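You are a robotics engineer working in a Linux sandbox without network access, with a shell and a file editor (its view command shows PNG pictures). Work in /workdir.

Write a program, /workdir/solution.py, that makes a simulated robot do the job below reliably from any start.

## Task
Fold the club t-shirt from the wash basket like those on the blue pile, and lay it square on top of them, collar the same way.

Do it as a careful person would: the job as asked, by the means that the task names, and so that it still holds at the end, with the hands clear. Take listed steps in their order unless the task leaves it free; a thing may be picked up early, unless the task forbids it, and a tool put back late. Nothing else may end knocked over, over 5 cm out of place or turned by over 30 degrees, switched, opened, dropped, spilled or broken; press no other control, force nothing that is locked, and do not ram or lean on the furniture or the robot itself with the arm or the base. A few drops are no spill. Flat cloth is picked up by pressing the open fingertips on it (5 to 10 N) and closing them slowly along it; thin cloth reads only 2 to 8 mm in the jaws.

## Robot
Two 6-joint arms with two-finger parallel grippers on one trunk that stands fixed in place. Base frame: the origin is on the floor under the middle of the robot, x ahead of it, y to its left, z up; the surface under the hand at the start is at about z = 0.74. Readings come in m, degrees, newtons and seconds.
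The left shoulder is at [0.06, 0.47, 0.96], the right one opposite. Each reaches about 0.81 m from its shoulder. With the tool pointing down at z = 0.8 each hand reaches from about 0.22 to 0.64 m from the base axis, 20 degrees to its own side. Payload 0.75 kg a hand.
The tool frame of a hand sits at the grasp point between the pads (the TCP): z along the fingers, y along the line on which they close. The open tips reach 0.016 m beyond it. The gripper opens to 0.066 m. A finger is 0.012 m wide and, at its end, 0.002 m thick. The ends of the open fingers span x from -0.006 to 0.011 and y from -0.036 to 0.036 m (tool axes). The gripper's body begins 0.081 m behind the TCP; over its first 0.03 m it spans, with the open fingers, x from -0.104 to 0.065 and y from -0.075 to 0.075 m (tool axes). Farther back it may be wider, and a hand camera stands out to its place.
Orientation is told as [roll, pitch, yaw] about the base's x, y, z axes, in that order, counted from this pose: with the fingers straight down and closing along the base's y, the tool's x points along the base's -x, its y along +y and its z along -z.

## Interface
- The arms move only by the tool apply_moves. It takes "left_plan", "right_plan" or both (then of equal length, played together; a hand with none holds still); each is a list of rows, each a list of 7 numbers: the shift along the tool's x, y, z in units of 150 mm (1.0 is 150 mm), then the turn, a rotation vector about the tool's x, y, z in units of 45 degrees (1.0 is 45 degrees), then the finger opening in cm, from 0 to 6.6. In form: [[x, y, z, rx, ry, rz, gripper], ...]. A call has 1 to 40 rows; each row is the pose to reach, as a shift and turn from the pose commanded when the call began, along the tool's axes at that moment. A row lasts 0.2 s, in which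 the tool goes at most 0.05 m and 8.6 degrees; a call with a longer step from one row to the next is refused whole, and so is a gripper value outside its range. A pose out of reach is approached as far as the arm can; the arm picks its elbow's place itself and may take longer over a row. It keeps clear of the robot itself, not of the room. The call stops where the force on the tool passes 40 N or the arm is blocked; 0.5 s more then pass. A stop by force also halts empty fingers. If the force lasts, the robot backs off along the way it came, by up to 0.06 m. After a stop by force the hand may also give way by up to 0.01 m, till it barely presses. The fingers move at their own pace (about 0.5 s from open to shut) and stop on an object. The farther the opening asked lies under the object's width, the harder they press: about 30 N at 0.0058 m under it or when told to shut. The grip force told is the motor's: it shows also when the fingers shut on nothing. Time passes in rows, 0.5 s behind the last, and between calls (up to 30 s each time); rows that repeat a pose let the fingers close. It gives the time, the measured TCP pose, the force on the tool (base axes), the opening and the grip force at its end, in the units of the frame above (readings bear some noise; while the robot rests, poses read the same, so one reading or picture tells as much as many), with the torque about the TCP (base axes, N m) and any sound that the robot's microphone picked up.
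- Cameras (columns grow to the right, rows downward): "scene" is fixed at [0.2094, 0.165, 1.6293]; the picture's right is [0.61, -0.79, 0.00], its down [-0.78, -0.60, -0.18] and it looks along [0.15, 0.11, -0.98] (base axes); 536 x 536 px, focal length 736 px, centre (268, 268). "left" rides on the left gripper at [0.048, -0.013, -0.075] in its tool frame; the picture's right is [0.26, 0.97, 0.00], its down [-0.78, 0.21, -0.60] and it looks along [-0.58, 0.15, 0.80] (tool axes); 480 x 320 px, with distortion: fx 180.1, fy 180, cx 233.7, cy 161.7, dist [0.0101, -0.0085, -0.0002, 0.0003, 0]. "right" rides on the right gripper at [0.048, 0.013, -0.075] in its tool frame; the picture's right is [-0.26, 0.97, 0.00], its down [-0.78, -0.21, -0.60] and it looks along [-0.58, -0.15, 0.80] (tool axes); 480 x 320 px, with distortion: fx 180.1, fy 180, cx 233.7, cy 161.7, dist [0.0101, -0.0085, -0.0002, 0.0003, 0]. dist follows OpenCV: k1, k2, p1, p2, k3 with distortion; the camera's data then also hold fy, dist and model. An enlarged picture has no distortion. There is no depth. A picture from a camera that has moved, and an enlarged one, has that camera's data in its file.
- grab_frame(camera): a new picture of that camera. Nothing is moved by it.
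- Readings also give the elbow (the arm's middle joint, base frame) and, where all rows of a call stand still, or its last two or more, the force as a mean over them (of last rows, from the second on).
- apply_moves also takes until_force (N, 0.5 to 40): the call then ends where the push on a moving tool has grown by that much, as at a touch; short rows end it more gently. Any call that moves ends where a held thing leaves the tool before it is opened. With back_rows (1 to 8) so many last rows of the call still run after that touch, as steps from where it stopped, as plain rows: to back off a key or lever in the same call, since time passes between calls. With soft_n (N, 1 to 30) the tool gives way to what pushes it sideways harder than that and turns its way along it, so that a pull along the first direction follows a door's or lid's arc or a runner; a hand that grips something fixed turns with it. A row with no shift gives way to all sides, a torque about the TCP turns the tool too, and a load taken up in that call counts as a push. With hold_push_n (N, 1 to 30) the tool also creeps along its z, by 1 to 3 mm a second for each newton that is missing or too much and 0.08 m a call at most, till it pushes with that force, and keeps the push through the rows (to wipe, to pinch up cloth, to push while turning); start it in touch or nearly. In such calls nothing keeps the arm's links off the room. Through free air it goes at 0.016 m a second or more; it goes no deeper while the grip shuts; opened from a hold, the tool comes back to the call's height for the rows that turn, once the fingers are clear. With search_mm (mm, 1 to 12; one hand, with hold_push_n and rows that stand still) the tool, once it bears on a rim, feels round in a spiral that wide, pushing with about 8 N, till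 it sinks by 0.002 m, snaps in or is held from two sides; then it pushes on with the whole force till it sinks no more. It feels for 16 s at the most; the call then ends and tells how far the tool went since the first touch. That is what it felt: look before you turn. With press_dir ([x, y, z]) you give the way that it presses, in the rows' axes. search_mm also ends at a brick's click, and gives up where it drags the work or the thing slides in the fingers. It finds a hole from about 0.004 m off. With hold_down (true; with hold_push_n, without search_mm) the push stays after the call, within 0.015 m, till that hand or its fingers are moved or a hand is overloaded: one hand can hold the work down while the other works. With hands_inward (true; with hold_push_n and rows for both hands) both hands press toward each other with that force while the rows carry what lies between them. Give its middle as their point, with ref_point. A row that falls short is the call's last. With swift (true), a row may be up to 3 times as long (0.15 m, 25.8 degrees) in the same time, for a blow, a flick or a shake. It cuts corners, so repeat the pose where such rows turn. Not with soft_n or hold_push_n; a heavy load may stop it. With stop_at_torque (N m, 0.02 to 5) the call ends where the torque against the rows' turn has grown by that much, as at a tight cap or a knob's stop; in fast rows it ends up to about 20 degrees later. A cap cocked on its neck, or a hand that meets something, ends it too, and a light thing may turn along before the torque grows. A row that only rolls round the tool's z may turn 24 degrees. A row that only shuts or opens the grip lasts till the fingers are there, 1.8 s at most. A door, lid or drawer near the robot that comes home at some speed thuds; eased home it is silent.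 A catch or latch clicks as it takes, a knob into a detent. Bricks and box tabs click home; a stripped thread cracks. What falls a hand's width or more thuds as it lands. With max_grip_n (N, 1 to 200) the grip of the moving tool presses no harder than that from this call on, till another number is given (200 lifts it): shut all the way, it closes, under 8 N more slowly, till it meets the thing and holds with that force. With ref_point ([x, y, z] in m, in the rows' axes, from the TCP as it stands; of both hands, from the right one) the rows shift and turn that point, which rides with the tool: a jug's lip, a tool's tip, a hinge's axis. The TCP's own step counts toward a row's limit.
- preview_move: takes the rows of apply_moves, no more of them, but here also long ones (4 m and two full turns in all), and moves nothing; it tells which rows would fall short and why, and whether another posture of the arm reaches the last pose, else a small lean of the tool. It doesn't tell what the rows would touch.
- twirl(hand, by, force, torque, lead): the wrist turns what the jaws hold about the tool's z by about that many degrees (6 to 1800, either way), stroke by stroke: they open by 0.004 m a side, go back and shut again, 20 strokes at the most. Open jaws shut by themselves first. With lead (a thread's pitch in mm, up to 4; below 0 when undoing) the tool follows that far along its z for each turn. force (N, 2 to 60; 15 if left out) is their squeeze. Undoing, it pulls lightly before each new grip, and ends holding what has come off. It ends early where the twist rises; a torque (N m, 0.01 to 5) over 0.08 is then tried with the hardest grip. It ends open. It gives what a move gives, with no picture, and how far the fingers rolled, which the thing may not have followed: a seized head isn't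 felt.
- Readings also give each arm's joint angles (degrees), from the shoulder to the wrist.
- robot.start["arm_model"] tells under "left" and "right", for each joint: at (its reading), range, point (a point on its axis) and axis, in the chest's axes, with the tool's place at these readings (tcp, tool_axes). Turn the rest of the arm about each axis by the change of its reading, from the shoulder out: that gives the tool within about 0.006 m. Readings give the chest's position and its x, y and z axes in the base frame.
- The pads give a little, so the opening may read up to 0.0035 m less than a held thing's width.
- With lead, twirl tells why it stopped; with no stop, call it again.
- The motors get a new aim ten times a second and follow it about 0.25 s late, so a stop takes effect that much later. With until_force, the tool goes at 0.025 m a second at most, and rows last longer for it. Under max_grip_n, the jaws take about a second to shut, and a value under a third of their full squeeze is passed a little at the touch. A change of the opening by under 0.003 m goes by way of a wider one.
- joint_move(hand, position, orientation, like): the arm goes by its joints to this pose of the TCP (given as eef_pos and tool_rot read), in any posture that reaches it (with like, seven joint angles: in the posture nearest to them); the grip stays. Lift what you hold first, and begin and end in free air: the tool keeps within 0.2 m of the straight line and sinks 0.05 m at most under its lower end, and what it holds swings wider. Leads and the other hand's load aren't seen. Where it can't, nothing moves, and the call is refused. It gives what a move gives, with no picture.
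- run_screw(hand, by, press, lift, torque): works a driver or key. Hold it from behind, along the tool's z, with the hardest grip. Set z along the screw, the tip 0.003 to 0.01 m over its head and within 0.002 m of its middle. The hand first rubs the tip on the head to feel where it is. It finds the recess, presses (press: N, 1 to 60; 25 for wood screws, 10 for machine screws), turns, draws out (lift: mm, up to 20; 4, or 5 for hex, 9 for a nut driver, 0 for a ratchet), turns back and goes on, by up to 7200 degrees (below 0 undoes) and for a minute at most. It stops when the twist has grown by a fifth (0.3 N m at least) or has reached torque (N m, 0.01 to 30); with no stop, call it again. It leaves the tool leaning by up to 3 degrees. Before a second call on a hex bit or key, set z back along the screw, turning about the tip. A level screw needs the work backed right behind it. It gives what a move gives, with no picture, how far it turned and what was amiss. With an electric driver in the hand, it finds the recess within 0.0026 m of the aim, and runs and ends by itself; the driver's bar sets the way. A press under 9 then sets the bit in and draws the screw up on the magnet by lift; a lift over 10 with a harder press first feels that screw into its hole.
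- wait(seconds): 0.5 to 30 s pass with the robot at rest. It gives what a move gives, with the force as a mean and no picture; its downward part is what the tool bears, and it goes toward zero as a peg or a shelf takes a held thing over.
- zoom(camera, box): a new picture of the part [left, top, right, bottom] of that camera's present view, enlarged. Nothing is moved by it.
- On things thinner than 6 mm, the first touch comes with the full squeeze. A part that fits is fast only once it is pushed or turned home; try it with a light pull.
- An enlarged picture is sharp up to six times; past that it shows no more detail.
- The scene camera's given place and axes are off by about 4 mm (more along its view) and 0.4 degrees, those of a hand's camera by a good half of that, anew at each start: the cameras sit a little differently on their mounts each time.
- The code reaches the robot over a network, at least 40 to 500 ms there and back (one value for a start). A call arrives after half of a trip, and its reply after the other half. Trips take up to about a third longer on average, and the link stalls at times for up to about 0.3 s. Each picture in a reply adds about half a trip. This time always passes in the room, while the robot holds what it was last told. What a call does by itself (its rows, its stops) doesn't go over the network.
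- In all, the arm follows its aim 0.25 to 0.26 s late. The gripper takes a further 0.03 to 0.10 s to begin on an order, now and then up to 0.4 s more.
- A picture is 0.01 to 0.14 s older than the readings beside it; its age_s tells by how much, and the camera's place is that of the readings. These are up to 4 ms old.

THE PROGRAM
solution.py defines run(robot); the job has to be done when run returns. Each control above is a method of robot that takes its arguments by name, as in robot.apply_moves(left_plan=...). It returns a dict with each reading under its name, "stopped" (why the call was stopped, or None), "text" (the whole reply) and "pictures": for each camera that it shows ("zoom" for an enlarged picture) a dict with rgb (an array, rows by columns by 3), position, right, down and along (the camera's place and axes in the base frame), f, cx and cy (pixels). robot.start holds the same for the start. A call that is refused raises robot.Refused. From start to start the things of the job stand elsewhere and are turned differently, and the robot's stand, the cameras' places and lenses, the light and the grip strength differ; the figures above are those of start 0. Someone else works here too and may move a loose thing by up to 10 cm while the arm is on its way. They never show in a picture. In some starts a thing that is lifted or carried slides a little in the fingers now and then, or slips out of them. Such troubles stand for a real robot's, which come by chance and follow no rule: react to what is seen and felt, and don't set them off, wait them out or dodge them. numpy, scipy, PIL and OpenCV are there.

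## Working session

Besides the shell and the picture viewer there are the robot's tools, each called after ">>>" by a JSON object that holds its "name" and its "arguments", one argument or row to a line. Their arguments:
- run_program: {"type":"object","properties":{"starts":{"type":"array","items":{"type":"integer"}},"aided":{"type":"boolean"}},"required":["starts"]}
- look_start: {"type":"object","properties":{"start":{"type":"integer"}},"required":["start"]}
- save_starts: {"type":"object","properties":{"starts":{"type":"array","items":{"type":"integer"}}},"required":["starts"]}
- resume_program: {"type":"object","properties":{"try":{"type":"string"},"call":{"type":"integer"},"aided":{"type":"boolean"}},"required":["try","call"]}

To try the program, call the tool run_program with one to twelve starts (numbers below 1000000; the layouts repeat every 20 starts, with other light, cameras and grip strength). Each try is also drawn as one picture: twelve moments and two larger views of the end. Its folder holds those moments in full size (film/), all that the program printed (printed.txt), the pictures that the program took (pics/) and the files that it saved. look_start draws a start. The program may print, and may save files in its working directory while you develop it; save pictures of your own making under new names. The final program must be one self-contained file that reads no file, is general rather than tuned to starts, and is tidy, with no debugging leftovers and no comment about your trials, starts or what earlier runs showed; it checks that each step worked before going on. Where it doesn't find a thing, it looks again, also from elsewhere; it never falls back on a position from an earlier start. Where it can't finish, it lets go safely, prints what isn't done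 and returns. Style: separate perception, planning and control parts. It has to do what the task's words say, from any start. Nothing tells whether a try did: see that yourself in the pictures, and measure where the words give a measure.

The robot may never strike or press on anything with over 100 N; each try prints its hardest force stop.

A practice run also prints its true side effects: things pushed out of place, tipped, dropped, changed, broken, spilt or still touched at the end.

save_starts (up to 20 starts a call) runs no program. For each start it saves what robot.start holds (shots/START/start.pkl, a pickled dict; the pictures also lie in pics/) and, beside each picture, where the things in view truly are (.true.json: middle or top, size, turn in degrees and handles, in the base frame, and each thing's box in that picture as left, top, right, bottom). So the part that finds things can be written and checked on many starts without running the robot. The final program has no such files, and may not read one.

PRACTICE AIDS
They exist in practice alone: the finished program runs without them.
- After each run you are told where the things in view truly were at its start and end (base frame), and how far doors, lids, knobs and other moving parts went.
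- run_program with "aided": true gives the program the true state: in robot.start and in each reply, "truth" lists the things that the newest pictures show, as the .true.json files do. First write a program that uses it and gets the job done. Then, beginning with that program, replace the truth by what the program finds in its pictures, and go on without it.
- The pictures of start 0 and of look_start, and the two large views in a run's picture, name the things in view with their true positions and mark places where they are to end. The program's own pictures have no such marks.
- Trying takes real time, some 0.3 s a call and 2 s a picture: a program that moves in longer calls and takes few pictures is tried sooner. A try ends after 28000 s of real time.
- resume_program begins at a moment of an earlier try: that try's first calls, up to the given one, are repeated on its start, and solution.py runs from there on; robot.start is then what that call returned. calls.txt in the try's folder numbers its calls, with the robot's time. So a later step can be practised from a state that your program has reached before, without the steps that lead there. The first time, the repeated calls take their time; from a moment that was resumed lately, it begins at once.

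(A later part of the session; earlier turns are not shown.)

```bash
cd /workdir && cat src/c_planning.py
```

```text
# =============================================================================
# Planning
# =============================================================================

OPEN, SHUT = 6.6, 0.0


class OutOfReach(Setback):
    pass


class Pose(NamedTuple):
    """Place, axes and finger opening (cm) of a hand; as a goal, None keeps a value."""
    p: np.ndarray = None
    axes: np.ndarray = None
    opening: float = None


class Grip(NamedTuple):
    """Where and how to pinch: the fingers close square to `yaw`, give or take `slack`.

    They press with `force` on cloth that lies `height` over the table, and should gather `bulk`.
    """
    xy: np.ndarray
    yaw: float
    opening: float = 3.6
    slack: int = 40
    tilt: float = 0.0
    force: float = 6.0
    height: float = 0.0
    bulk: float = 0.001


class Move(NamedTuple):
    """A way to open the shirt further or to fold it: its kind, and the grips from left to right."""
    name: str
    grips: tuple
    way: int = -1


class Kinematics:
    """What one arm can reach."""

    UPPER_ARM, FOREARM, HAND, ELBOW_OFFSET = 0.3059, 0.300, 0.1997, 11.25
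    RANGE = np.array([[-175, 175], [-104, 70], [20, 178], [-120, 120], [8, 126], [-175, 175]])
    BODY = np.array([[x, y, z] for z in (-0.08, -0.12)
                     for x, y in ((0, 0.075), (0, -0.075), (-0.104, 0), (0.08, 0.03), (0.08, -0.03))])

    def __init__(self, hand):
        self.shoulder = np.array([0.06, 0.47 if hand == 'left' else -0.47, 0.96])
        self.wall = np.inf

    def azimuth(self, p):
        return bearing(p[:2] - self.shoulder[:2])

    def radius(self, p):
        return length(p[:2] - self.shoulder[:2])

    def sag(self, p):
        """How far the hand stays under its aim while the arm rises or draws in."""
        return 0.062 * self.radius(p) - 0.008

    def pose(self, q, opening=None):
        waist = turn(UP, q[0])
        upper = waist @ turn([0, 1, 0], q[1] + self.ELBOW_OFFSET)
        fore = waist @ turn([0, 1, 0], q[1] + q[2])
        axes = fore @ turn(UP, q[3]) @ turn([0, 1, 0], q[4]) @ turn(UP, q[5])
        links = self.UPPER_ARM * upper + self.FOREARM * fore + self.HAND * axes
        return Pose(self.shoulder + links @ UP, axes, opening)

    def joints(self, p, axes):
        wrist = p - self.HAND * axes[:, 2] - self.shoulder
        span, a, b = length(wrist), self.UPPER_ARM, self.FOREARM
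        if not 0.1 < span < a + b - 0.002:
            return None
        pitch = bearing([wrist[2], length(wrist[:2])])
        upper = pitch - np.degrees(np.arccos((a * a + span ** 2 - b * b) / (2 * a * span)))
        fore = pitch + np.degrees(np.arccos((b * b + span ** 2 - a * a) / (2 * b * span)))
        m = (turn(UP, bearing(wrist)) @ turn([0, 1, 0], fore)).T @ axes
        upper -= self.ELBOW_OFFSET
        return np.array([bearing(wrist), upper, fore - upper, bearing(m[:2, 2]),
                         bearing([m[2, 2], length(m[:2, 2])]), bearing([-m[2, 0], m[2, 1]])])

    def allows(self, p, axes, spare=3):
        q = self.joints(p, axes)
        return q is not None and np.all(q > self.RANGE[:, 0] + spare * np.array([1, 1, 2, 3, 2, 1])) \
            and np.all(q < self.RANGE[:, 1] - spare * np.array([1, 1, 1, 3, 1, 1]))

    def clear(self, p, axes):
        """Whether the gripper's body keeps off the robot's stand and the wall."""
        x, _, z = (p + self.BODY @ axes.T).T
        return not np.any((x < 0.19) & (z < TABLE_Z + 0.12)) and max(x.max(), p[0]) < self.wall

    def lean(self, p, axes):
        """These axes, leant no more than it takes to reach the point."""
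        if self.allows(p, axes):
            return axes
        azimuth = self.azimuth(p)
        tilts = [t for t in range(-40, 150, 3) if self.allows(p, pointing(azimuth, t))]
        if tilts:
            pivot = np.cross(axes[:, 2], pointing(azimuth, np.median(tilts))[:, 2])
            for degrees in range(130):
                if self.allows(p, turn(pivot, degrees) @ axes):
                    return turn(pivot, degrees) @ axes
        raise OutOfReach(f'{p.round(2)} is out of reach')

    def _first_usable(self, p, angles):
        for axes in (pointing(*option) for option in angles):
            if self.allows(p, axes, 6) and self.allows(p + 0.05 * UP, axes, 5) and self.clear(p, axes):
                return axes
        raise OutOfReach(f'{p.round(2)} is out of reach')

    def level(self, p, yaw, slack=0, tilt=0.0):
        """Axes whose closing line is level, as near to the yaw and tilt as the reach allows."""
        options = [(yaw + d, t) for d in range(-slack, slack + 1, 5) for t in range(-42, 43, 2)]
        return self._first_usable(p, sorted(options, key=lambda o: 2 * (o[0] - yaw) ** 2 + (o[1] - tilt) ** 2))

    def upright(self, p, yaw):
        """Axes of that yaw whose fingers lean as little as the reach allows."""
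        options = [(yaw, tilt, roll) for tilt in range(-42, 43, 2) for roll in range(-16, 17, 4)]
        return self._first_usable(p, sorted(options, key=lambda o: o[1] ** 2 + 2 * o[2] ** 2))

    def outward(self, xy, yaw):
        """Of the two yaws with the same closing line, the one that faces away from the shoulder."""
        return self.azimuth(xy) + wrap(yaw - self.azimuth(xy), 180)

    def grip_axes(self, grip):
        return self.level(at(grip.xy, 0.016), grip.yaw, grip.slack, grip.tilt)

    def line(self, start, goal, count):
        """So many poses along the straight line to the goal."""
        p, axes, opening = (old if new is None else new for old, new in zip(start, goal))
        swing = Rotation.from_matrix(start.axes.T @ self.lean(p, axes)).as_rotvec()
        poses = []
        for share in np.arange(1, count + 1) / count:
            point = start.p + share * (p - start.p)
            turned = start.axes @ cv2.Rodrigues(share * swing)[0]
            poses.append(Pose(point, self.lean(point, turned), opening))
        return poses

    def sweep(self, start, goal, step, degrees):
        """Poses along an even motion of the joints to the goal."""
        first, last = self.joints(start.p, self.lean(*start[:2])), self.joints(*goal[:2])
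        opening = start.opening if goal.opening is None else goal.opening
        for count in range(1, 80):
            poses = [self.pose(q, opening) for q in np.linspace(first, last, count + 1)[1:]]
            if coarseness([start] + poses, step, degrees) <= 1:
                return poses
        raise OutOfReach('no smooth way leads there')

    def flight(self, start, goal, draw_in_first, reach_out_last):
        """Poses for a swift way to the goal that is drawn in wherever it would get low or near a wall."""
        def drawn_in(pose):
            q = self.joints(pose.p, self.lean(*pose[:2]))
            return self.pose((q[0], -5, 85, 0, 95, q[5]), goal.opening)

        goal = goal._replace(axes=self.lean(goal.p, goal.axes))
        poses = [start]
        for stop in [drawn_in(start)] * int(draw_in_first) + [drawn_in(goal)] * int(reach_out_last) + [goal]:
            leg = self.sweep(poses[-1], stop, 0.10, 18)
            floor = min(poses[-1].p[2], stop.p[2], TABLE_Z + 0.16) - 0.015
            if any(pose.p[2] < floor or not self.clear(*pose[:2]) for pose in leg[:-1]):
                via = drawn_in(leg[len(leg) // 2])
                leg = self.sweep(poses[-1], via, 0.10, 18) + self.sweep(via, stop, 0.10, 18)
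            poses += leg
        return poses[1:]


def coarseness(poses, step, degrees):
    return max(max(length(b.p - a.p) / step, angle_between(a.axes, b.axes) / degrees)
               for a, b in zip(poses, poses[1:]))


def tip_drop(axes, opening):
    """How far the lowest point of the fingertips lies under the grasp point."""
    tips = [[x, y * opening / 200, 0.016] for x in (-0.006, 0.006) for y in (-1, 1)]
    return -np.min(tips @ axes[2])


REST = {'left': Pose(at((0.25, 0.60), 0.33), pointing(30), 3.6),
        'right': Pose(at((0.30, -0.45), 0.36), pointing(0), OPEN)}
BETWEEN_HANDS = (0.4, -0.03)

# Joints that hold the right camera over the middle of the table, and over its part by the wall.
OVERVIEWS = [(76, -19, 32, 0, 106, 142), (71, -19, 32, 0, 104, 136)]


def lookouts(kinematics, xy):
    """Joints that hold the right camera high, seeing the table between open fingers; the best for a point first."""
    across = [(np.clip(kinematics.azimuth(np.array([0.5, y])) + 13, -35, 55), -14, 32, 0, 97, 163)
              for y in (xy[1], -0.75, -0.45, -0.1)]
    overviews = OVERVIEWS if xy[0] < 0.55 else OVERVIEWS[::-1]
    return overviews + across[:0:-1] if xy[1] > -0.33 else across[:3] + overviews


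def both(left_xy, toward, span, left_height, right_height=None, roll=0.0):
    """Poses of two hands that hold cloth between them, `toward` leading from left to right."""
    right_height = left_height if right_height is None else right_height
    right_xy = left_xy + np.sqrt(span ** 2 - (right_height - left_height) ** 2) * heading(toward)
    return (Pose(at(left_xy, left_height), pointing(toward, 15, roll)),
            Pose(at(right_xy, right_height), pointing(toward + 180, 15, -roll)))


def shifted(path, shifts):
    """A path for both hands, with each hand's poses shifted."""
    return [[pose._replace(p=pose.p + shift) for pose, shift in zip(pair, shifts)] for pair in path]


def flaws(folded, pile):
    """What is amiss with a folded shirt, each as a share of what can be let pass."""
    if folded.emblem is None:
        return {'emblem not on top': np.inf}
    along, aside = np.abs(folded.emblem.xy - EMBLEM)
    longer, wider = folded.long - pile.long, folded.wide - pile.wide
    found = {'wrong width': abs(wider + 0.002) / 0.017,
             'collar off the middle': aside / 0.016,
             'collar off the end': along / 0.02,
             'askew': abs(folded.emblem.yaw) / 8,
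             'wrinkled': folded.wrinkled / 2e-4,
             'sticking out': folded.bulge / 0.013,
             'not square': folded.dent / 0.02}
    if folded.thickness == STACK:
        found.update({'wrong length': abs(longer - 0.012) / 0.024, 'wrong width': abs(wider - 0.012) / 0.023,
                      'collar off the middle': aside / 0.02})
    elif folded.thickness == PACKET:
        found.update({'wrong length': abs(longer - 0.033) / 0.022, 'sticking out': folded.bulge / 0.02})
    else:
        found['wrong length'] = abs(folded.long - SHIRT_LENGTH) / 0.035
    return found


class Planner:
    """Chooses grips and paths from what has been seen; it moves nothing."""

    DRAG_BEARING, LAY_BEARING, STRIP_BEARING = 100, -77, -103
    SHORTEST_STRIP, LONGEST_PUSH, HANDOVER_Y = 0.31, 0.29, -0.2
    THICK_END = np.array([-0.058, 0.0])
    BASKET_WALL = (-BASKET_SIZE[0] / 2 + 0.002, 0.0)

    def __init__(self, left, right, table):
        self.left, self.right, self.table = left, right, table
        left.wall = right.wall = table.near + 0.59
        self.work_y = min(table.left - 0.03, 0.12)
        self.parking = Place(np.array([table.near + 0.465, -0.65]), 0.0)
        self.meeting = Place(np.array([max(table.near + 0.12, 0.335), -0.05]), 0.0)

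    def pinchable(self, kinematics, grip):
        """The grip, drawn in a little if it is too near the table's edge; None if it can't be made."""
        xy = np.array([max(grip.xy[0], self.table.near + 0.018), min(grip.xy[1], self.table.left - 0.018)])
        try:
            kinematics.grip_axes(grip._replace(xy=xy))
        except OutOfReach:
            return None
        return grip._replace(xy=xy) if length(xy - grip.xy) < 0.035 else None

    def basket_route(self, basket, goal):
        """The hand that takes the basket's near wall next, and the places it slides it through."""
        handover = Place(np.array([0.46, 0.0]), 0.0)
        is_left, goes_left = (p.to_table(self.BASKET_WALL)[1] > 0.055 for p in (basket, goal))
        if is_left or goes_left and length(basket.xy - handover.xy) < 0.08:
            return 'left', [goal if goes_left else handover]
        end = handover if goes_left else goal
        lane = [Place(np.array([self.parking.xy[0] - nearer, y]), 0.0) for nearer, y in ((0.09, -0.1), (0.0, -0.265))
                if (basket.xy[1] - y) * (end.xy[1] - y) < -nearer / 3]
        return 'right', sorted(lane, key=lambda place: abs(place.xy[1] - basket.xy[1])) + [end]

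    def grip_pair(self, left_xy, right_xy, opening=3.6, slack=70):
        if left_xy is None or right_xy is None:
            return None
        toward = bearing(right_xy - left_xy)
        grips = (self.pinchable(self.left, Grip(left_xy, toward, opening, slack, bulk=0.0026)),
                 self.pinchable(self.right, Grip(right_xy, toward + 180, opening, slack)))
        return grips if -170 < toward < -10 and all(grips) else None

    def spreading_moves(self, lie, drawn_out, smoothings):
        """The moves that can be made on the shirt as it lies, the most promising first.

        The more often it was laid out anew to smooth it, the less smooth it has to be for the fold.
        """
        cloth = lie.cloth
        flatness = lie.score + 5 * cloth.area
        sides = [] if lie.score + 8 * cloth.area < 0.98 or cloth.area < 0.06 else \
            sorted((1, -1), key=lambda side: -(lie.sleeve(side) + lie.flank(side) - lie.folded(side)))
        moves = [Move('fold', self.fold_grips(lie))] if flatness > 1.655 - 0.04 * smoothings else []
        moves += [Move('side', self.grip_pair(lie.hem_corner(side), lie.free_shoulder(side)),
                       side if lie.face_up else -side) for side in sides]
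        moves += [Move('ends', self.grip_pair(lie.hem_corner(side), lie.cuff_across(side))) for side in sides]
        if drawn_out:
            first = cloth.tip(heading(self.DRAG_BEARING))
            last = cloth.edge.points[length(cloth.edge.points - first).argmax()]
            if length(last - first) > 0.39:
                moves.append(Move('ends', self.grip_pair(cloth.behind(first), cloth.behind(last))))
        trailing = 35 if drawn_out is False else self.DRAG_BEARING + 180
        points = [lie.hem_corner(side) for side in sides]
        points += [cloth.behind(tip) for tip in cloth.corners(heading(trailing))]
        for xy in (xy for xy in points if xy is not None):
            grip = Grip(xy, self.right.outward(xy, bearing(cloth.inward(xy))), 3.6, slack=60)
            moves.append(Move('drag', (self.pinchable(self.right, grip),)))
        return [move for move in moves if move.grips and all(move.grips)]

    def drag_path(self, hanging, pile):
        """From where that much cloth hangs free, down a slope that draws it out on the table."""
        end = np.array([self.table.near + 0.12, min(self.table.left - 0.06, 0.11)])
        starts = np.array([(0.64, -0.39),
                           (self.table.near + 0.2, max(pile.place.xy[1] + 0.21, -0.6))])
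        start = starts[length(starts - end).argmax()]
        end = start + min(length(end - start), hanging / 0.62) * unit(end - start)
        top, bottom = at(start, hanging + 0.08), at(end, 0.03)
        return [Pose(top, self.right.lean(top, pointing(self.right.azimuth(top)))), Pose(top - 0.06 * UP),
                Pose(bottom, self.right.lean(bottom, pointing(bearing(end - start))))]

    def lay_path(self, move, span):
        """Lift the cloth until it hangs free, then lay it out away from the robot or toward it."""
        y, sideways = self.work_y - 0.03, 0.0
        if move.name == 'side':
            span, hanging, last = np.clip(0.371, span + 0.012, span + 0.03), np.array([0.31, 0.38]), -93
        else:
            span, hanging, last = span + 0.012, np.array([0.31, 0.31]), -75
            y, sideways = min(y, 0.06), 0.05
        if move.way > 0:
            (start, first), (end, last) = (0.22, -90), (0.56, -73)
        else:
            farthest = min(self.table.near + 0.54, 0.73)
            start, first = 0.61, bearing([farthest - 0.61, -span])
            end = max(self.table.near + 0.035, 0.24)
        return [both(np.array([0.41, y]), -80, span, 0.25),
                both(np.array([start + 0.06 * move.way, y + sideways]), first, span, *hanging + 0.07),
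                both(np.array([start, y + sideways]), first, span, *hanging + 0.025),
                both(np.array([end, y]), last, span, 0.03)]

    def fold_grips(self, lie):
        """The ends of the near fold line, if the shirt lies front up and flat enough to fold."""
        flat = lie.face_up and lie.spill < 0.05 and lie.folded(-1) < 0.3 and lie.sleeve(-1) > 0.4 \
            and min(lie.collar(), lie.shoulder(-1), lie.flank(-1), lie.hem(-1)) > 0.5
        if not flat:
            return None
        return self.grip_pair(lie.bottom(-1).to_table([HEM_X + 0.018, -0.082]),
                              lie.top.to_table([-0.035, -0.085]), 4.0, slack=15)

    def thirds_path(self, span):
        """Lay the far third down going out, then the middle over it and the near third coming back."""
        end = Place(np.array([0.35, 0.04]), self.STRIP_BEARING)
        stops = [((0.018, -0.025), 0.38, 0.395, 0), ((0.018, -0.015), 0.294, 0.338, 0),
                 ((0.008, 0.265), 0.183, 0.199, 0), ((0.005, 0.185), 0.146, 0.162, 5),
                 ((0.003, 0.10), 0.089, 0.103, 10), ((0.0, 0.0), 0.032, 0.035, 10)]
        return [both(np.array([0.38, 0.02]), self.LAY_BEARING, span, 0.2)] + \
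            [both(end.to_table(xy), end.yaw, span, *rest) for xy, *rest in stops]

    def half_fold(self, strip, pile):
        """Grips and path that raise the middle of the strip and draw it over the hem half, which doubles under it.

        The lift is low, since the sides come open where they hang.
        """
        line, half = strip.neck.shifted(0.007 - X['extra'] - pile.long), strip.wide / 2 - 0.019
        stops = X['stops']

        def pose(kinematics, y, tilt, x, height, rising):
            xy = line.to_table([x, y])
            return Pose(at(xy, height + rising * kinematics.sag(xy)), pointing(line.yaw + 90, tilt))

        grips = [Grip(line.to_table([0, y]), line.yaw + 90, 5.0, 60, tilt, bulk=0.003)
                 for y, tilt in ((-half, 25), (half, -20))]
        return grips, [(pose(self.left, -half, 35, *stop), pose(self.right, half, -20, *stop)) for stop in stops]

    def staging_route(self, packet, pile, place, slack):
        """The places through which the folded shirt is slid in line with the pile's collar; none if it is there.

        Over a long way it is steered like a barrow, so that its limp end need not slide sideways.
        """
        start, goal = packet.place, place.shifted((pile.long + packet.long) / 2 + 0.04)
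        ahead, aside = np.abs(goal.to_own(start.xy))
        grips = map(self.pinchable, (self.left, self.right), self.stack_grips(packet))
        if max(ahead / 0.03, aside / 0.028, abs(start.yaw - goal.yaw) / 8) < slack and all(grips):
            return []
        if start.yaw > -50:
            return [start, goal]
        wheel, radius = 0.05, 0.06
        hub, end = start.to_table([wheel, radius]), goal.shifted(wheel)
        track = [Place(hub, yaw).shifted(0, -radius) for yaw in np.linspace(start.yaw, 35, 5)]
        course = bearing(end.xy - track[-1].xy)
        track += [Place(end.xy, course).shifted(-0.12), Place(end.xy, course).shifted(-0.02), end]
        return [place.shifted(-wheel) for place in track]

    def meeting_place(self, packet):
        """Where the pile lies in line with the waiting shirt."""
        yaw = np.clip(packet.place.yaw, -5, 5)
        y = packet.place.xy[1] - 0.28 * heading(yaw)[1]
        return Place(np.array([self.meeting.xy[0], np.clip(y, -0.07, 0.0)]), yaw)

    def push_route(self, start, goal):
        """The hand that pushes the pile next on its way to the goal, and the places it pushes it through.

        The pile only goes sideways, so it is steered by its yaw.
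        """
        ahead, aside = start.xy - goal.xy
        hand, travel = 'right', -aside / np.ceil(abs(aside) / self.LONGEST_PUSH)
        if aside > 0 and start.xy[1] > self.HANDOVER_Y + 0.04:
            hand, travel = 'left', max(goal.xy[1], self.HANDOVER_Y) - start.xy[1]
        course = np.clip(np.degrees(1.3 * ahead / travel), -14, 14)
        count = int(abs(travel) / 0.055) + 2
        route = [start]
        for yaw in [course] * (count - 1) + [goal.yaw]:
            last = route[-1]
            yaw = last.yaw + np.clip(yaw - last.yaw, -9, 9)
            route.append(Place(Place(last.xy, (last.yaw + yaw) / 2).to_table([0, travel / count]), yaw))
        return hand, route

    @staticmethod
    def push_path(kinematics, route, wide, veer):
        """Poses of an open hand at the side of the pile, from just before it to just clear of it.

        On the way home the tips lead, so that the tapering fingers square the pile and spare the top shirt.
        """
        way = np.sign(route[-1].xy[1] - route[0].xy[1])
        poses = []
        for place in [route[0].shifted(0, -0.032 * way), *route, route[-1].shifted(0, -0.025 * way)]:
            p, yaw = at(place.to_table([0, -way * (wide / 2 + 0.002)]), 0.025), place.yaw + 90 * way - veer
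            axes = kinematics.upright(p, yaw) if way > 0 else kinematics.level(p, yaw, tilt=24)
            poses.append(Pose(at(p, tip_drop(axes, OPEN) + 0.005), axes, OPEN))
        return poses

    def shove_path(self, places):
        """Poses of the open right hand that take the folded shirt through the places, by its thick end."""
        places, options = [place.shifted(*self.THICK_END) for place in places], []
        for askew in (*range(-40, 41, 10), *range(140, 221, 10)):
            try:
                axes = [self.right.level(at(p.xy, 0.02), p.yaw + askew) for p in places]
            except OutOfReach:
                continue
            rolls = [self.right.joints(at(p.xy, 0.02), a)[5] for p, a in zip(places, axes)]
            if np.abs(np.diff(rolls)).max() < 150:
                options.append((sum(1 + a[2, 2] for a in axes) + 0.003 * abs(wrap(askew, 180)), axes))
        if not options:
            raise OutOfReach('the folded shirt is out of reach')
        axes = min(options, key=lambda option: option[0])[1]
        return [Pose(at(p.xy, tip_drop(a, OPEN)), a, OPEN) for p, a in zip(places, axes)]

    @staticmethod
    def stack_grips(packet):
        """The two corners of the fold edge."""
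        x, y = X['inside'] - packet.long / 2, packet.wide / 2 - X['side']
        return [Grip(packet.place.to_table([x, side * y]), packet.place.yaw - X['yaw'] * side, X['open'], 30, 28,
                     force=X['force'], bulk=0.002) for side in (1, -1)]

    def stack_path(self, packet, pile, axes):
        """Draw the folded shirt by those corners over the pile's collar and down on its other end."""
        grips = self.stack_grips(packet)
        start = pile.place.to_own((grips[0].xy + grips[1].xy) / 2)
        half = length(grips[0].xy - grips[1].xy) / 2 + 0.003
        end = X['end'] - pile.long / 2
        H = X['h']
        stops = [(start[0] - 0.012, 0.5 * start[1], H[0], 1), (0.09, 0, H[1], 1), (0.02, 0, H[2], 1),
                 (end + 0.045, 0, H[3], 0.6), (end, 0, H[4], 0.3), (end, 0, H[5], 0.25)]
        swing = turn(UP, pile.place.yaw - packet.place.yaw)

        def pose(kinematics, side, held, x, y, height, rising):
            xy = pile.place.to_table([x, y + side * half])
            return Pose(at(xy, height + rising * kinematics.sag(xy)), swing @ held)

        return [(pose(self.left, 1, axes[0], *stop), pose(self.right, -1, axes[1], *stop)) for stop in stops]

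    @staticmethod
    def stripping_poses(hand):
        """A way for that hand to trail cloth over the table, and the spot at which the other hand pins it."""
        side = 1 if hand == 'left' else -1
        trail = [Pose(at((0.36, side * y - 0.08), height), pointing(-70 * side, 25), OPEN)
                 for y, height in ((0.15, 0.45), (0.0, 0.3), (-0.03, 0.14), (0.09, 0.03))]
        return trail, Pose(at((0.36, -0.02 * side - 0.08), 0.02), pointing(70 * side, 25), OPEN)

    def retrieving_grip(self, loose, pile):
        """Where to pinch the shirt that lies on the pile, or with the part `loose` beside it."""
        cells = [] if loose is None else loose.cells[~pile.holds(loose.cells, 0.055)][::25]
        for xy in sorted(cells, key=lambda xy: length(xy - loose.centre)):
            grip = Grip(xy, self.right.azimuth(xy), 4.5)
            if self.right.radius(xy) < 0.7 and self.pinchable(self.right, grip):
                return grip
        return Grip(pile.place.xy, self.right.azimuth(pile.place.xy), 4.5, height=PILE + 0.012)

    def retrieving_path(self):
        """Lift the shirt free of the pile and heap it up out of the pile's way."""
        return [Pose(p, self.right.lean(p, pointing(self.right.azimuth(p))))
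                for p in (at((0.5, -0.12), 0.5), at((0.65, -0.16), 0.5), at((0.65, -0.16), 0.3), at((0.62, -0.18), 0.05))]
```

```bash
cd /workdir && cat src/d_control.py
```

```text
# =============================================================================
# Control
# =============================================================================


class Arm:
    """One arm's last readings and the pose it was last told."""

    def __init__(self, hand, reply):
        self.hand, self.kinematics = hand, Kinematics(hand)
        self.read(reply)
        self.told = Pose(self.p + 0.006 * UP, TOOL_DOWN, OPEN)
        self.told_is_guess = True
        self.table_offset, self.tare = 0.002, 0.0

    def read(self, reply):
        self.p = np.array(reply[f'{self.hand}_eef_pos'])
        turned = Rotation.from_euler('xyz', reply[f'{self.hand}_tool_rot'], degrees=True)
        self.axes = turned.as_matrix() @ TOOL_DOWN
        self.gap = reply[f'{self.hand}_finger_gap']
        self.force = np.array(reply[f'{self.hand}_ft_force'])
        self.joints = list(reply[f'{self.hand}_joint angles'])

    @property
    def lag(self):
        return self.p - self.told.p

    @property
    def load(self):
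        """How much harder the hand bears down than when it last hovered."""
        return self.force[2] - self.tare

    @property
    def holding(self):
        return self.told.opening == SHUT and self.gap > 0.0007

    def row(self, pose):
        shift = self.told.axes.T @ (pose.p - self.told.p) / 0.15
        swing = Rotation.from_matrix(self.told.axes.T @ pose.axes).as_rotvec(degrees=True) / 45
        return [float(value) for value in (*shift, *swing, pose.opening)]

    def raised(self, height, xy=(0, 0)):
        return Pose(self.told.p + [*xy, height])


class Hands:
    """Moves the arms, takes the pictures, and checks each grip."""

    def __init__(self, robot):
        self.robot = robot
        self.left, self.right = Arm('left', robot.start), Arm('right', robot.start)
        self.arms = self.left, self.right

    @property
    def span(self):
        return length((self.left.p - self.right.p)[:2])

    def other(self, arm):
        return self.left if arm is self.right else self.right

    def play(self, paths, swift=False):
        """Run one pose a row for each arm. A call that ends early is a setback."""
        count = max(len(path) for path in paths.values())
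        paths = {arm: path + path[-1:] * (count - len(path)) for arm, path in paths.items()}
        for first in range(0, count, 40):
            chunks = {arm: path[first:first + 40] for arm, path in paths.items()}
            plans = {f'{arm.hand}_plan': [arm.row(pose) for pose in chunk] for arm, chunk in chunks.items()}
            t0 = _time.time()  #DBG
            try:
                reply = self.robot.apply_moves(swift=swift, **plans)
            except self.robot.Refused as refusal:
                raise Setback(f'a move was refused: {refusal}') from refusal
            trouble = reply['stopped'] or 'out of reach' in reply['text'] and 'a pose was out of reach'
            for arm in self.arms:
                arm.read(reply)
            for arm, chunk in chunks.items():
                opening = SHUT if arm.gap < 0.012 else min(100 * arm.gap, OPEN)
                arm.told = Pose(arm.p, arm.axes, opening) if trouble else chunk[-1]
                arm.told_is_guess |= bool(trouble)
                log(f"  {reply['clock']:.1f} {arm.hand[0]} {chunk[-1].p} e{((arm.p - chunk[-1].p) * 1000).round().astype(int)} F{arm.force.round().astype(int)} tilt {np.degrees(np.arccos(-arm.told.axes[2, 2].clip(-1, 1))):.0f} gap {arm.gap * 1000:.1f} q{np.delete(reply[arm.hand + '_joint angles'], 2).round().astype(int)} t{_time.time() - t0:.0f}")  #DBG
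            _dbg['clock'] = reply['clock']; _dbg['calls'] = _dbg.get('calls', 0) + 1  #DBG
            if trouble: log('TEXT', [l for l in reply['text'].splitlines() if not l.startswith(('left_', 'right_', 'chest', 'clock', 'truth'))])  #DBG
            arrived = all(length(arm.p - path[-1].p) < 0.025 for arm, path in chunks.items())
            if trouble and not (arrived and (swift or not reply['stopped'])):
                raise Setback(trouble)

    def anchor(self, arm):
        """Rows count from the pose last commanded. Where that is not known, command the present one."""
        angles = Rotation.from_matrix(arm.axes @ TOOL_DOWN).as_euler('xyz', degrees=True)
        here = Pose(arm.p + 0.01 * UP, arm.axes, arm.told.opening)
        try:
            reply = self.robot.joint_move(hand=arm.hand, position=here.p.tolist(), orientation=angles.tolist(),
                                          like=arm.joints)
        except self.robot.Refused as refusal:
            log('ANCHOR refused', refusal)  #DBG
            return
        arm.read(reply)
        log('ANCHOR', arm.hand, reply['clock'], reply['stopped'], ((arm.p - here.p) * 1000).round(), angle_between(arm.axes, here.axes))  #DBG
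        arm.told, arm.told_is_guess = here, bool(reply['stopped'])

    def move(self, goals, step=0.04):
        """Go in straight lines through the goals, of which each arm has the same number."""
        paths = {arm: [arm.told] for arm in goals}
        for leg in zip(*goals.values()):
            count = 1
            while True:
                lines = {arm: arm.kinematics.line(paths[arm][-1], goal, count)
                         for arm, goal in zip(goals, leg)}
                excess = max(coarseness(paths[arm][-1:] + lines[arm], step, 8.0) for arm in goals)
                if excess <= 1:
                    break
                if count > 60:
                    raise OutOfReach('no smooth way leads there')
                count = max(count + 1, int(count * excess))
            for arm in goals:
                paths[arm] += lines[arm]
        self.play({arm: path[1:] for arm, path in paths.items()})

    def move_both(self, pairs, step=0.04):
        self.move(dict(zip(self.arms, zip(*pairs))), step)

    def travel(self, goals):
        """Take empty hands quickly through free air. Near each other they only draw in or reach out."""
        ends = [goals.get(arm, arm.told).p for arm in self.arms]
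        crowded = length(self.left.p - self.right.p) < 0.28, length(ends[0] - ends[1]) < 0.28
        paths = {}
        for arm, goal in goals.items():
            if arm.told_is_guess:
                self.anchor(arm)
            if coarseness([arm.told, goal], 0.002, 0.5) > 1 or goal.opening != arm.told.opening:
                paths[arm] = arm.kinematics.flight(arm.told, goal, *crowded)
        if paths:
            self.play(paths, swift=True)

    def pause(self):
        """Let the arms come to rest."""
        self.robot.wait(seconds=0.6)

    def view(self, camera, box=None):
        reply = self.robot.grab_frame(camera=camera) if box is None else self.robot.zoom(camera=camera, box=box)
        picture = reply['pictures'][camera if box is None else 'zoom']
        note_truth(reply)  #DBG
        if camera == 'scene':
            return View(picture)
        return View(picture, camera, getattr(self, camera).told.opening)

    def hover(self, spots, above):
        """Bring each hand to that height over its spot, coming down last so that it lags little."""
        self.travel({arm: spot._replace(p=spot.p + (above + 0.07) * UP) for arm, spot in spots.items()})
        self.move({arm: [spot._replace(p=spot.p + above * UP)] for arm, spot in spots.items()})
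        for arm in spots:
            arm.tare = arm.force[2]

    def press(self, points, force=6.0):
        """Lower the hovering hands onto the points until the fingertips bear on what is there."""
        sag = {arm: arm.lag[2] for arm in points}

        def over(arm, height):
            return Pose(points[arm] - [*arm.lag[:2], sag[arm]] + height * UP)

        self.move({arm: [over(arm, arm.p[2] - p[2]), over(arm, 0.016)] for arm, p in points.items()}, 0.03)
        free = {arm: arm.force[2] for arm in points}
        self.move({arm: [over(arm, arm.table_offset - 0.002)] for arm in points}, 0.012)
        for _ in range(8):
            light = [arm for arm in points if arm.force[2] - free[arm] < force - 2.5]
            if not light:
                break
            self.move({arm: [arm.raised(-0.0028)] for arm in light})
        else:
            raise Setback('the fingers met nothing')
        excess = {arm: arm.force[2] - free[arm] - force for arm in points}
        if max(excess.values()) > 3:
            self.move({arm: [arm.raised(excess[arm] / 2500)] for arm in points if excess[arm] > 3})

    def correction(self, arm, cloth, xy):
        """How far from a point of the map the hovering hand's own camera finds the cloth."""
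        shift, misfit = shift_seen(self.view(arm.hand), cloth, xy)
        log('shift', arm.hand, shift, round(float(misfit), 3))  #DBG
        if misfit > 0.2:
            raise Setback('the cloth is not where it was seen')
        return np.append(shift, 0)

    def pinch(self, grips, cloth):
        """Pinch up cloth at the grips, each corrected by a close look; gives the corrections."""
        spots = {}
        for arm, grip in grips.items():
            axes = arm.kinematics.grip_axes(grip)
            spots[arm] = Pose(at(grip.xy, grip.height + tip_drop(axes, grip.opening)), axes, grip.opening)
        self.hover(spots, 0.035 + cloth.cover.thickness)
        points = {arm: spots[arm].p + self.correction(arm, cloth, grip.xy) for arm, grip in grips.items()}
        self.press(points, max(grip.force for grip in grips.values()))
        self.move({arm: [Pose(opening=SHUT)] for arm in grips})
        for arm, grip in grips.items():
            if arm.gap < grip.bulk:
                deeper = arm.raised(-0.0015 if arm.force[2] < grip.force + 2 else 0.0)
                self.move({arm: [deeper._replace(opening=grip.opening + 0.6), Pose(opening=SHUT)]})
            arm.table_offset = np.clip(arm.p[2] - points[arm][2], -0.006, 0.008)
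        if not all(arm.holding for arm in grips):
            raise Setback('a pinch came up empty')
        return [points[arm] - spots[arm].p for arm in grips]

    def release(self, arms, opening=5.0, apart=0.0, onward=(0, 0)):
        """Open the hands, brush the pinched cloth over by moving onward, and lift them off, drawing apart."""
        away = apart * unit((self.left.told.p - self.right.told.p)[:2])
        self.move({arm: [Pose(opening=opening), arm.raised(0.004, onward),
                         arm.raised(0.12, onward + (away if arm is self.left else -away))] for arm in arms})

    def put_down(self, arm):
        """Lower what the hand may still hold onto the table, and lift the hand clear."""
        other = self.other(arm)
        if arm.holding and arm.p[2] > TABLE_Z + 0.14:
            if not other.holding:
                self.travel({other: REST[other.hand]})
            self.move({arm: [Pose(at(arm.p if other.holding else BETWEEN_HANDS, 0.04))]})
        if arm.p[2] < TABLE_Z + 0.27:
            self.move({arm: [arm.raised(0.01)]})
            self.release([arm], max(arm.told.opening, 4.0))

    def strip_off(self, arm, trail, spot):
        """Pull off cloth that clings to a finger: trail it, hold it down with the other hand and draw away."""
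        other = self.other(arm)
        self.travel({other: REST[other.hand]})
        self.travel({arm: trail[0]})
        self.move({arm: trail[1:]})
        self.hover({other: spot}, 0.05)
        self.press({other: spot.p + 0.006 * UP})
        self.move({other: [Pose(opening=SHUT)]})
        self.move({arm: [Pose(arm.told.p - 0.2 * arm.told.axes[:, 2])]}, 0.015)
        self.release([other])

    def drag(self, arm, path):
        """Hang what the hand holds at the head of the path and draw it out along the rest."""
        if arm.told.p[2] < TABLE_Z + 0.25:
            self.move({arm: [Pose(at(arm.told.p, 0.25))]}, 0.048)
        self.play({arm: arm.kinematics.sweep(arm.told, path[0], 0.048, 8.3)})
        self.move({arm: path[1:]}, 0.045)
        self.release([arm], 6.0)

    def lay(self, path, step=0.04, opening=5.0, apart=0.03, onward=(0, 0)):
        """Hang what both hands hold at the head of the path and lay it down along the rest."""
        self.move_both(path[:2])
        self.move_both(path[2:], step)
        self.release(self.arms, opening, apart, onward)

    def bear_on(self, spot):
        """Press the open right hand on the folded shirt."""
        self.hover({self.right: spot}, 0.05)
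        self.press({self.right: spot.p + 0.013 * UP})

    def shove(self, path):
        """Slide what the right hand bears on, at the head of the path, along the rest."""
        arm = self.right
        offset, lag = arm.told.p - path[0].p, arm.lag
        for pose in path[1:]:
            offset += np.clip((arm.load - 6) / 1500, -0.004, 0.004) * UP
            self.move({arm: [pose._replace(p=pose.p + offset)]}, 0.03)
        short = (lag - arm.lag)[:2]
        self.move({arm: [arm.raised(0.0, short), arm.raised(0.11, short)]})

    def set_down(self, arm, poses, cloth):
        """Lower the open hand to the first pose, keeping its distance from the cloth's side at the second."""
        self.hover({arm: poses[0]}, 0.035 + cloth.cover.thickness)
        aim = poses[0].p + self.correction(arm, cloth, poses[1].p[:2]) * [0, 1, 0] - arm.lag[2] * UP
        self.move({arm: [Pose(np.append(aim[:2], arm.told.p[2])), Pose(aim + 0.026 * UP)]}, 0.02)
        for height in (0.012, 0.002):
            if arm.load > 6:
                raise Setback('the fingers came down on something')
            self.move({arm: [Pose(aim + height * UP)]})

    def push(self, arm, path):
        """Run the open hand along the path just over the table, easing it where its tips drag."""
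        relief = 0.0
        for pose in path:
            self.move({arm: [pose._replace(p=pose.p + (relief - arm.lag[2]) * UP)]}, 0.025)
            above = arm.p[2] - pose.p[2]
            if above > 0.013 and pose is not path[-1]:
                raise Setback('the fingers rode up on the pile')
            if arm.load > 3.5:
                relief = min(above + arm.load / 2000, 0.01)
        self.move({arm: [arm.raised(0.14)]})
```

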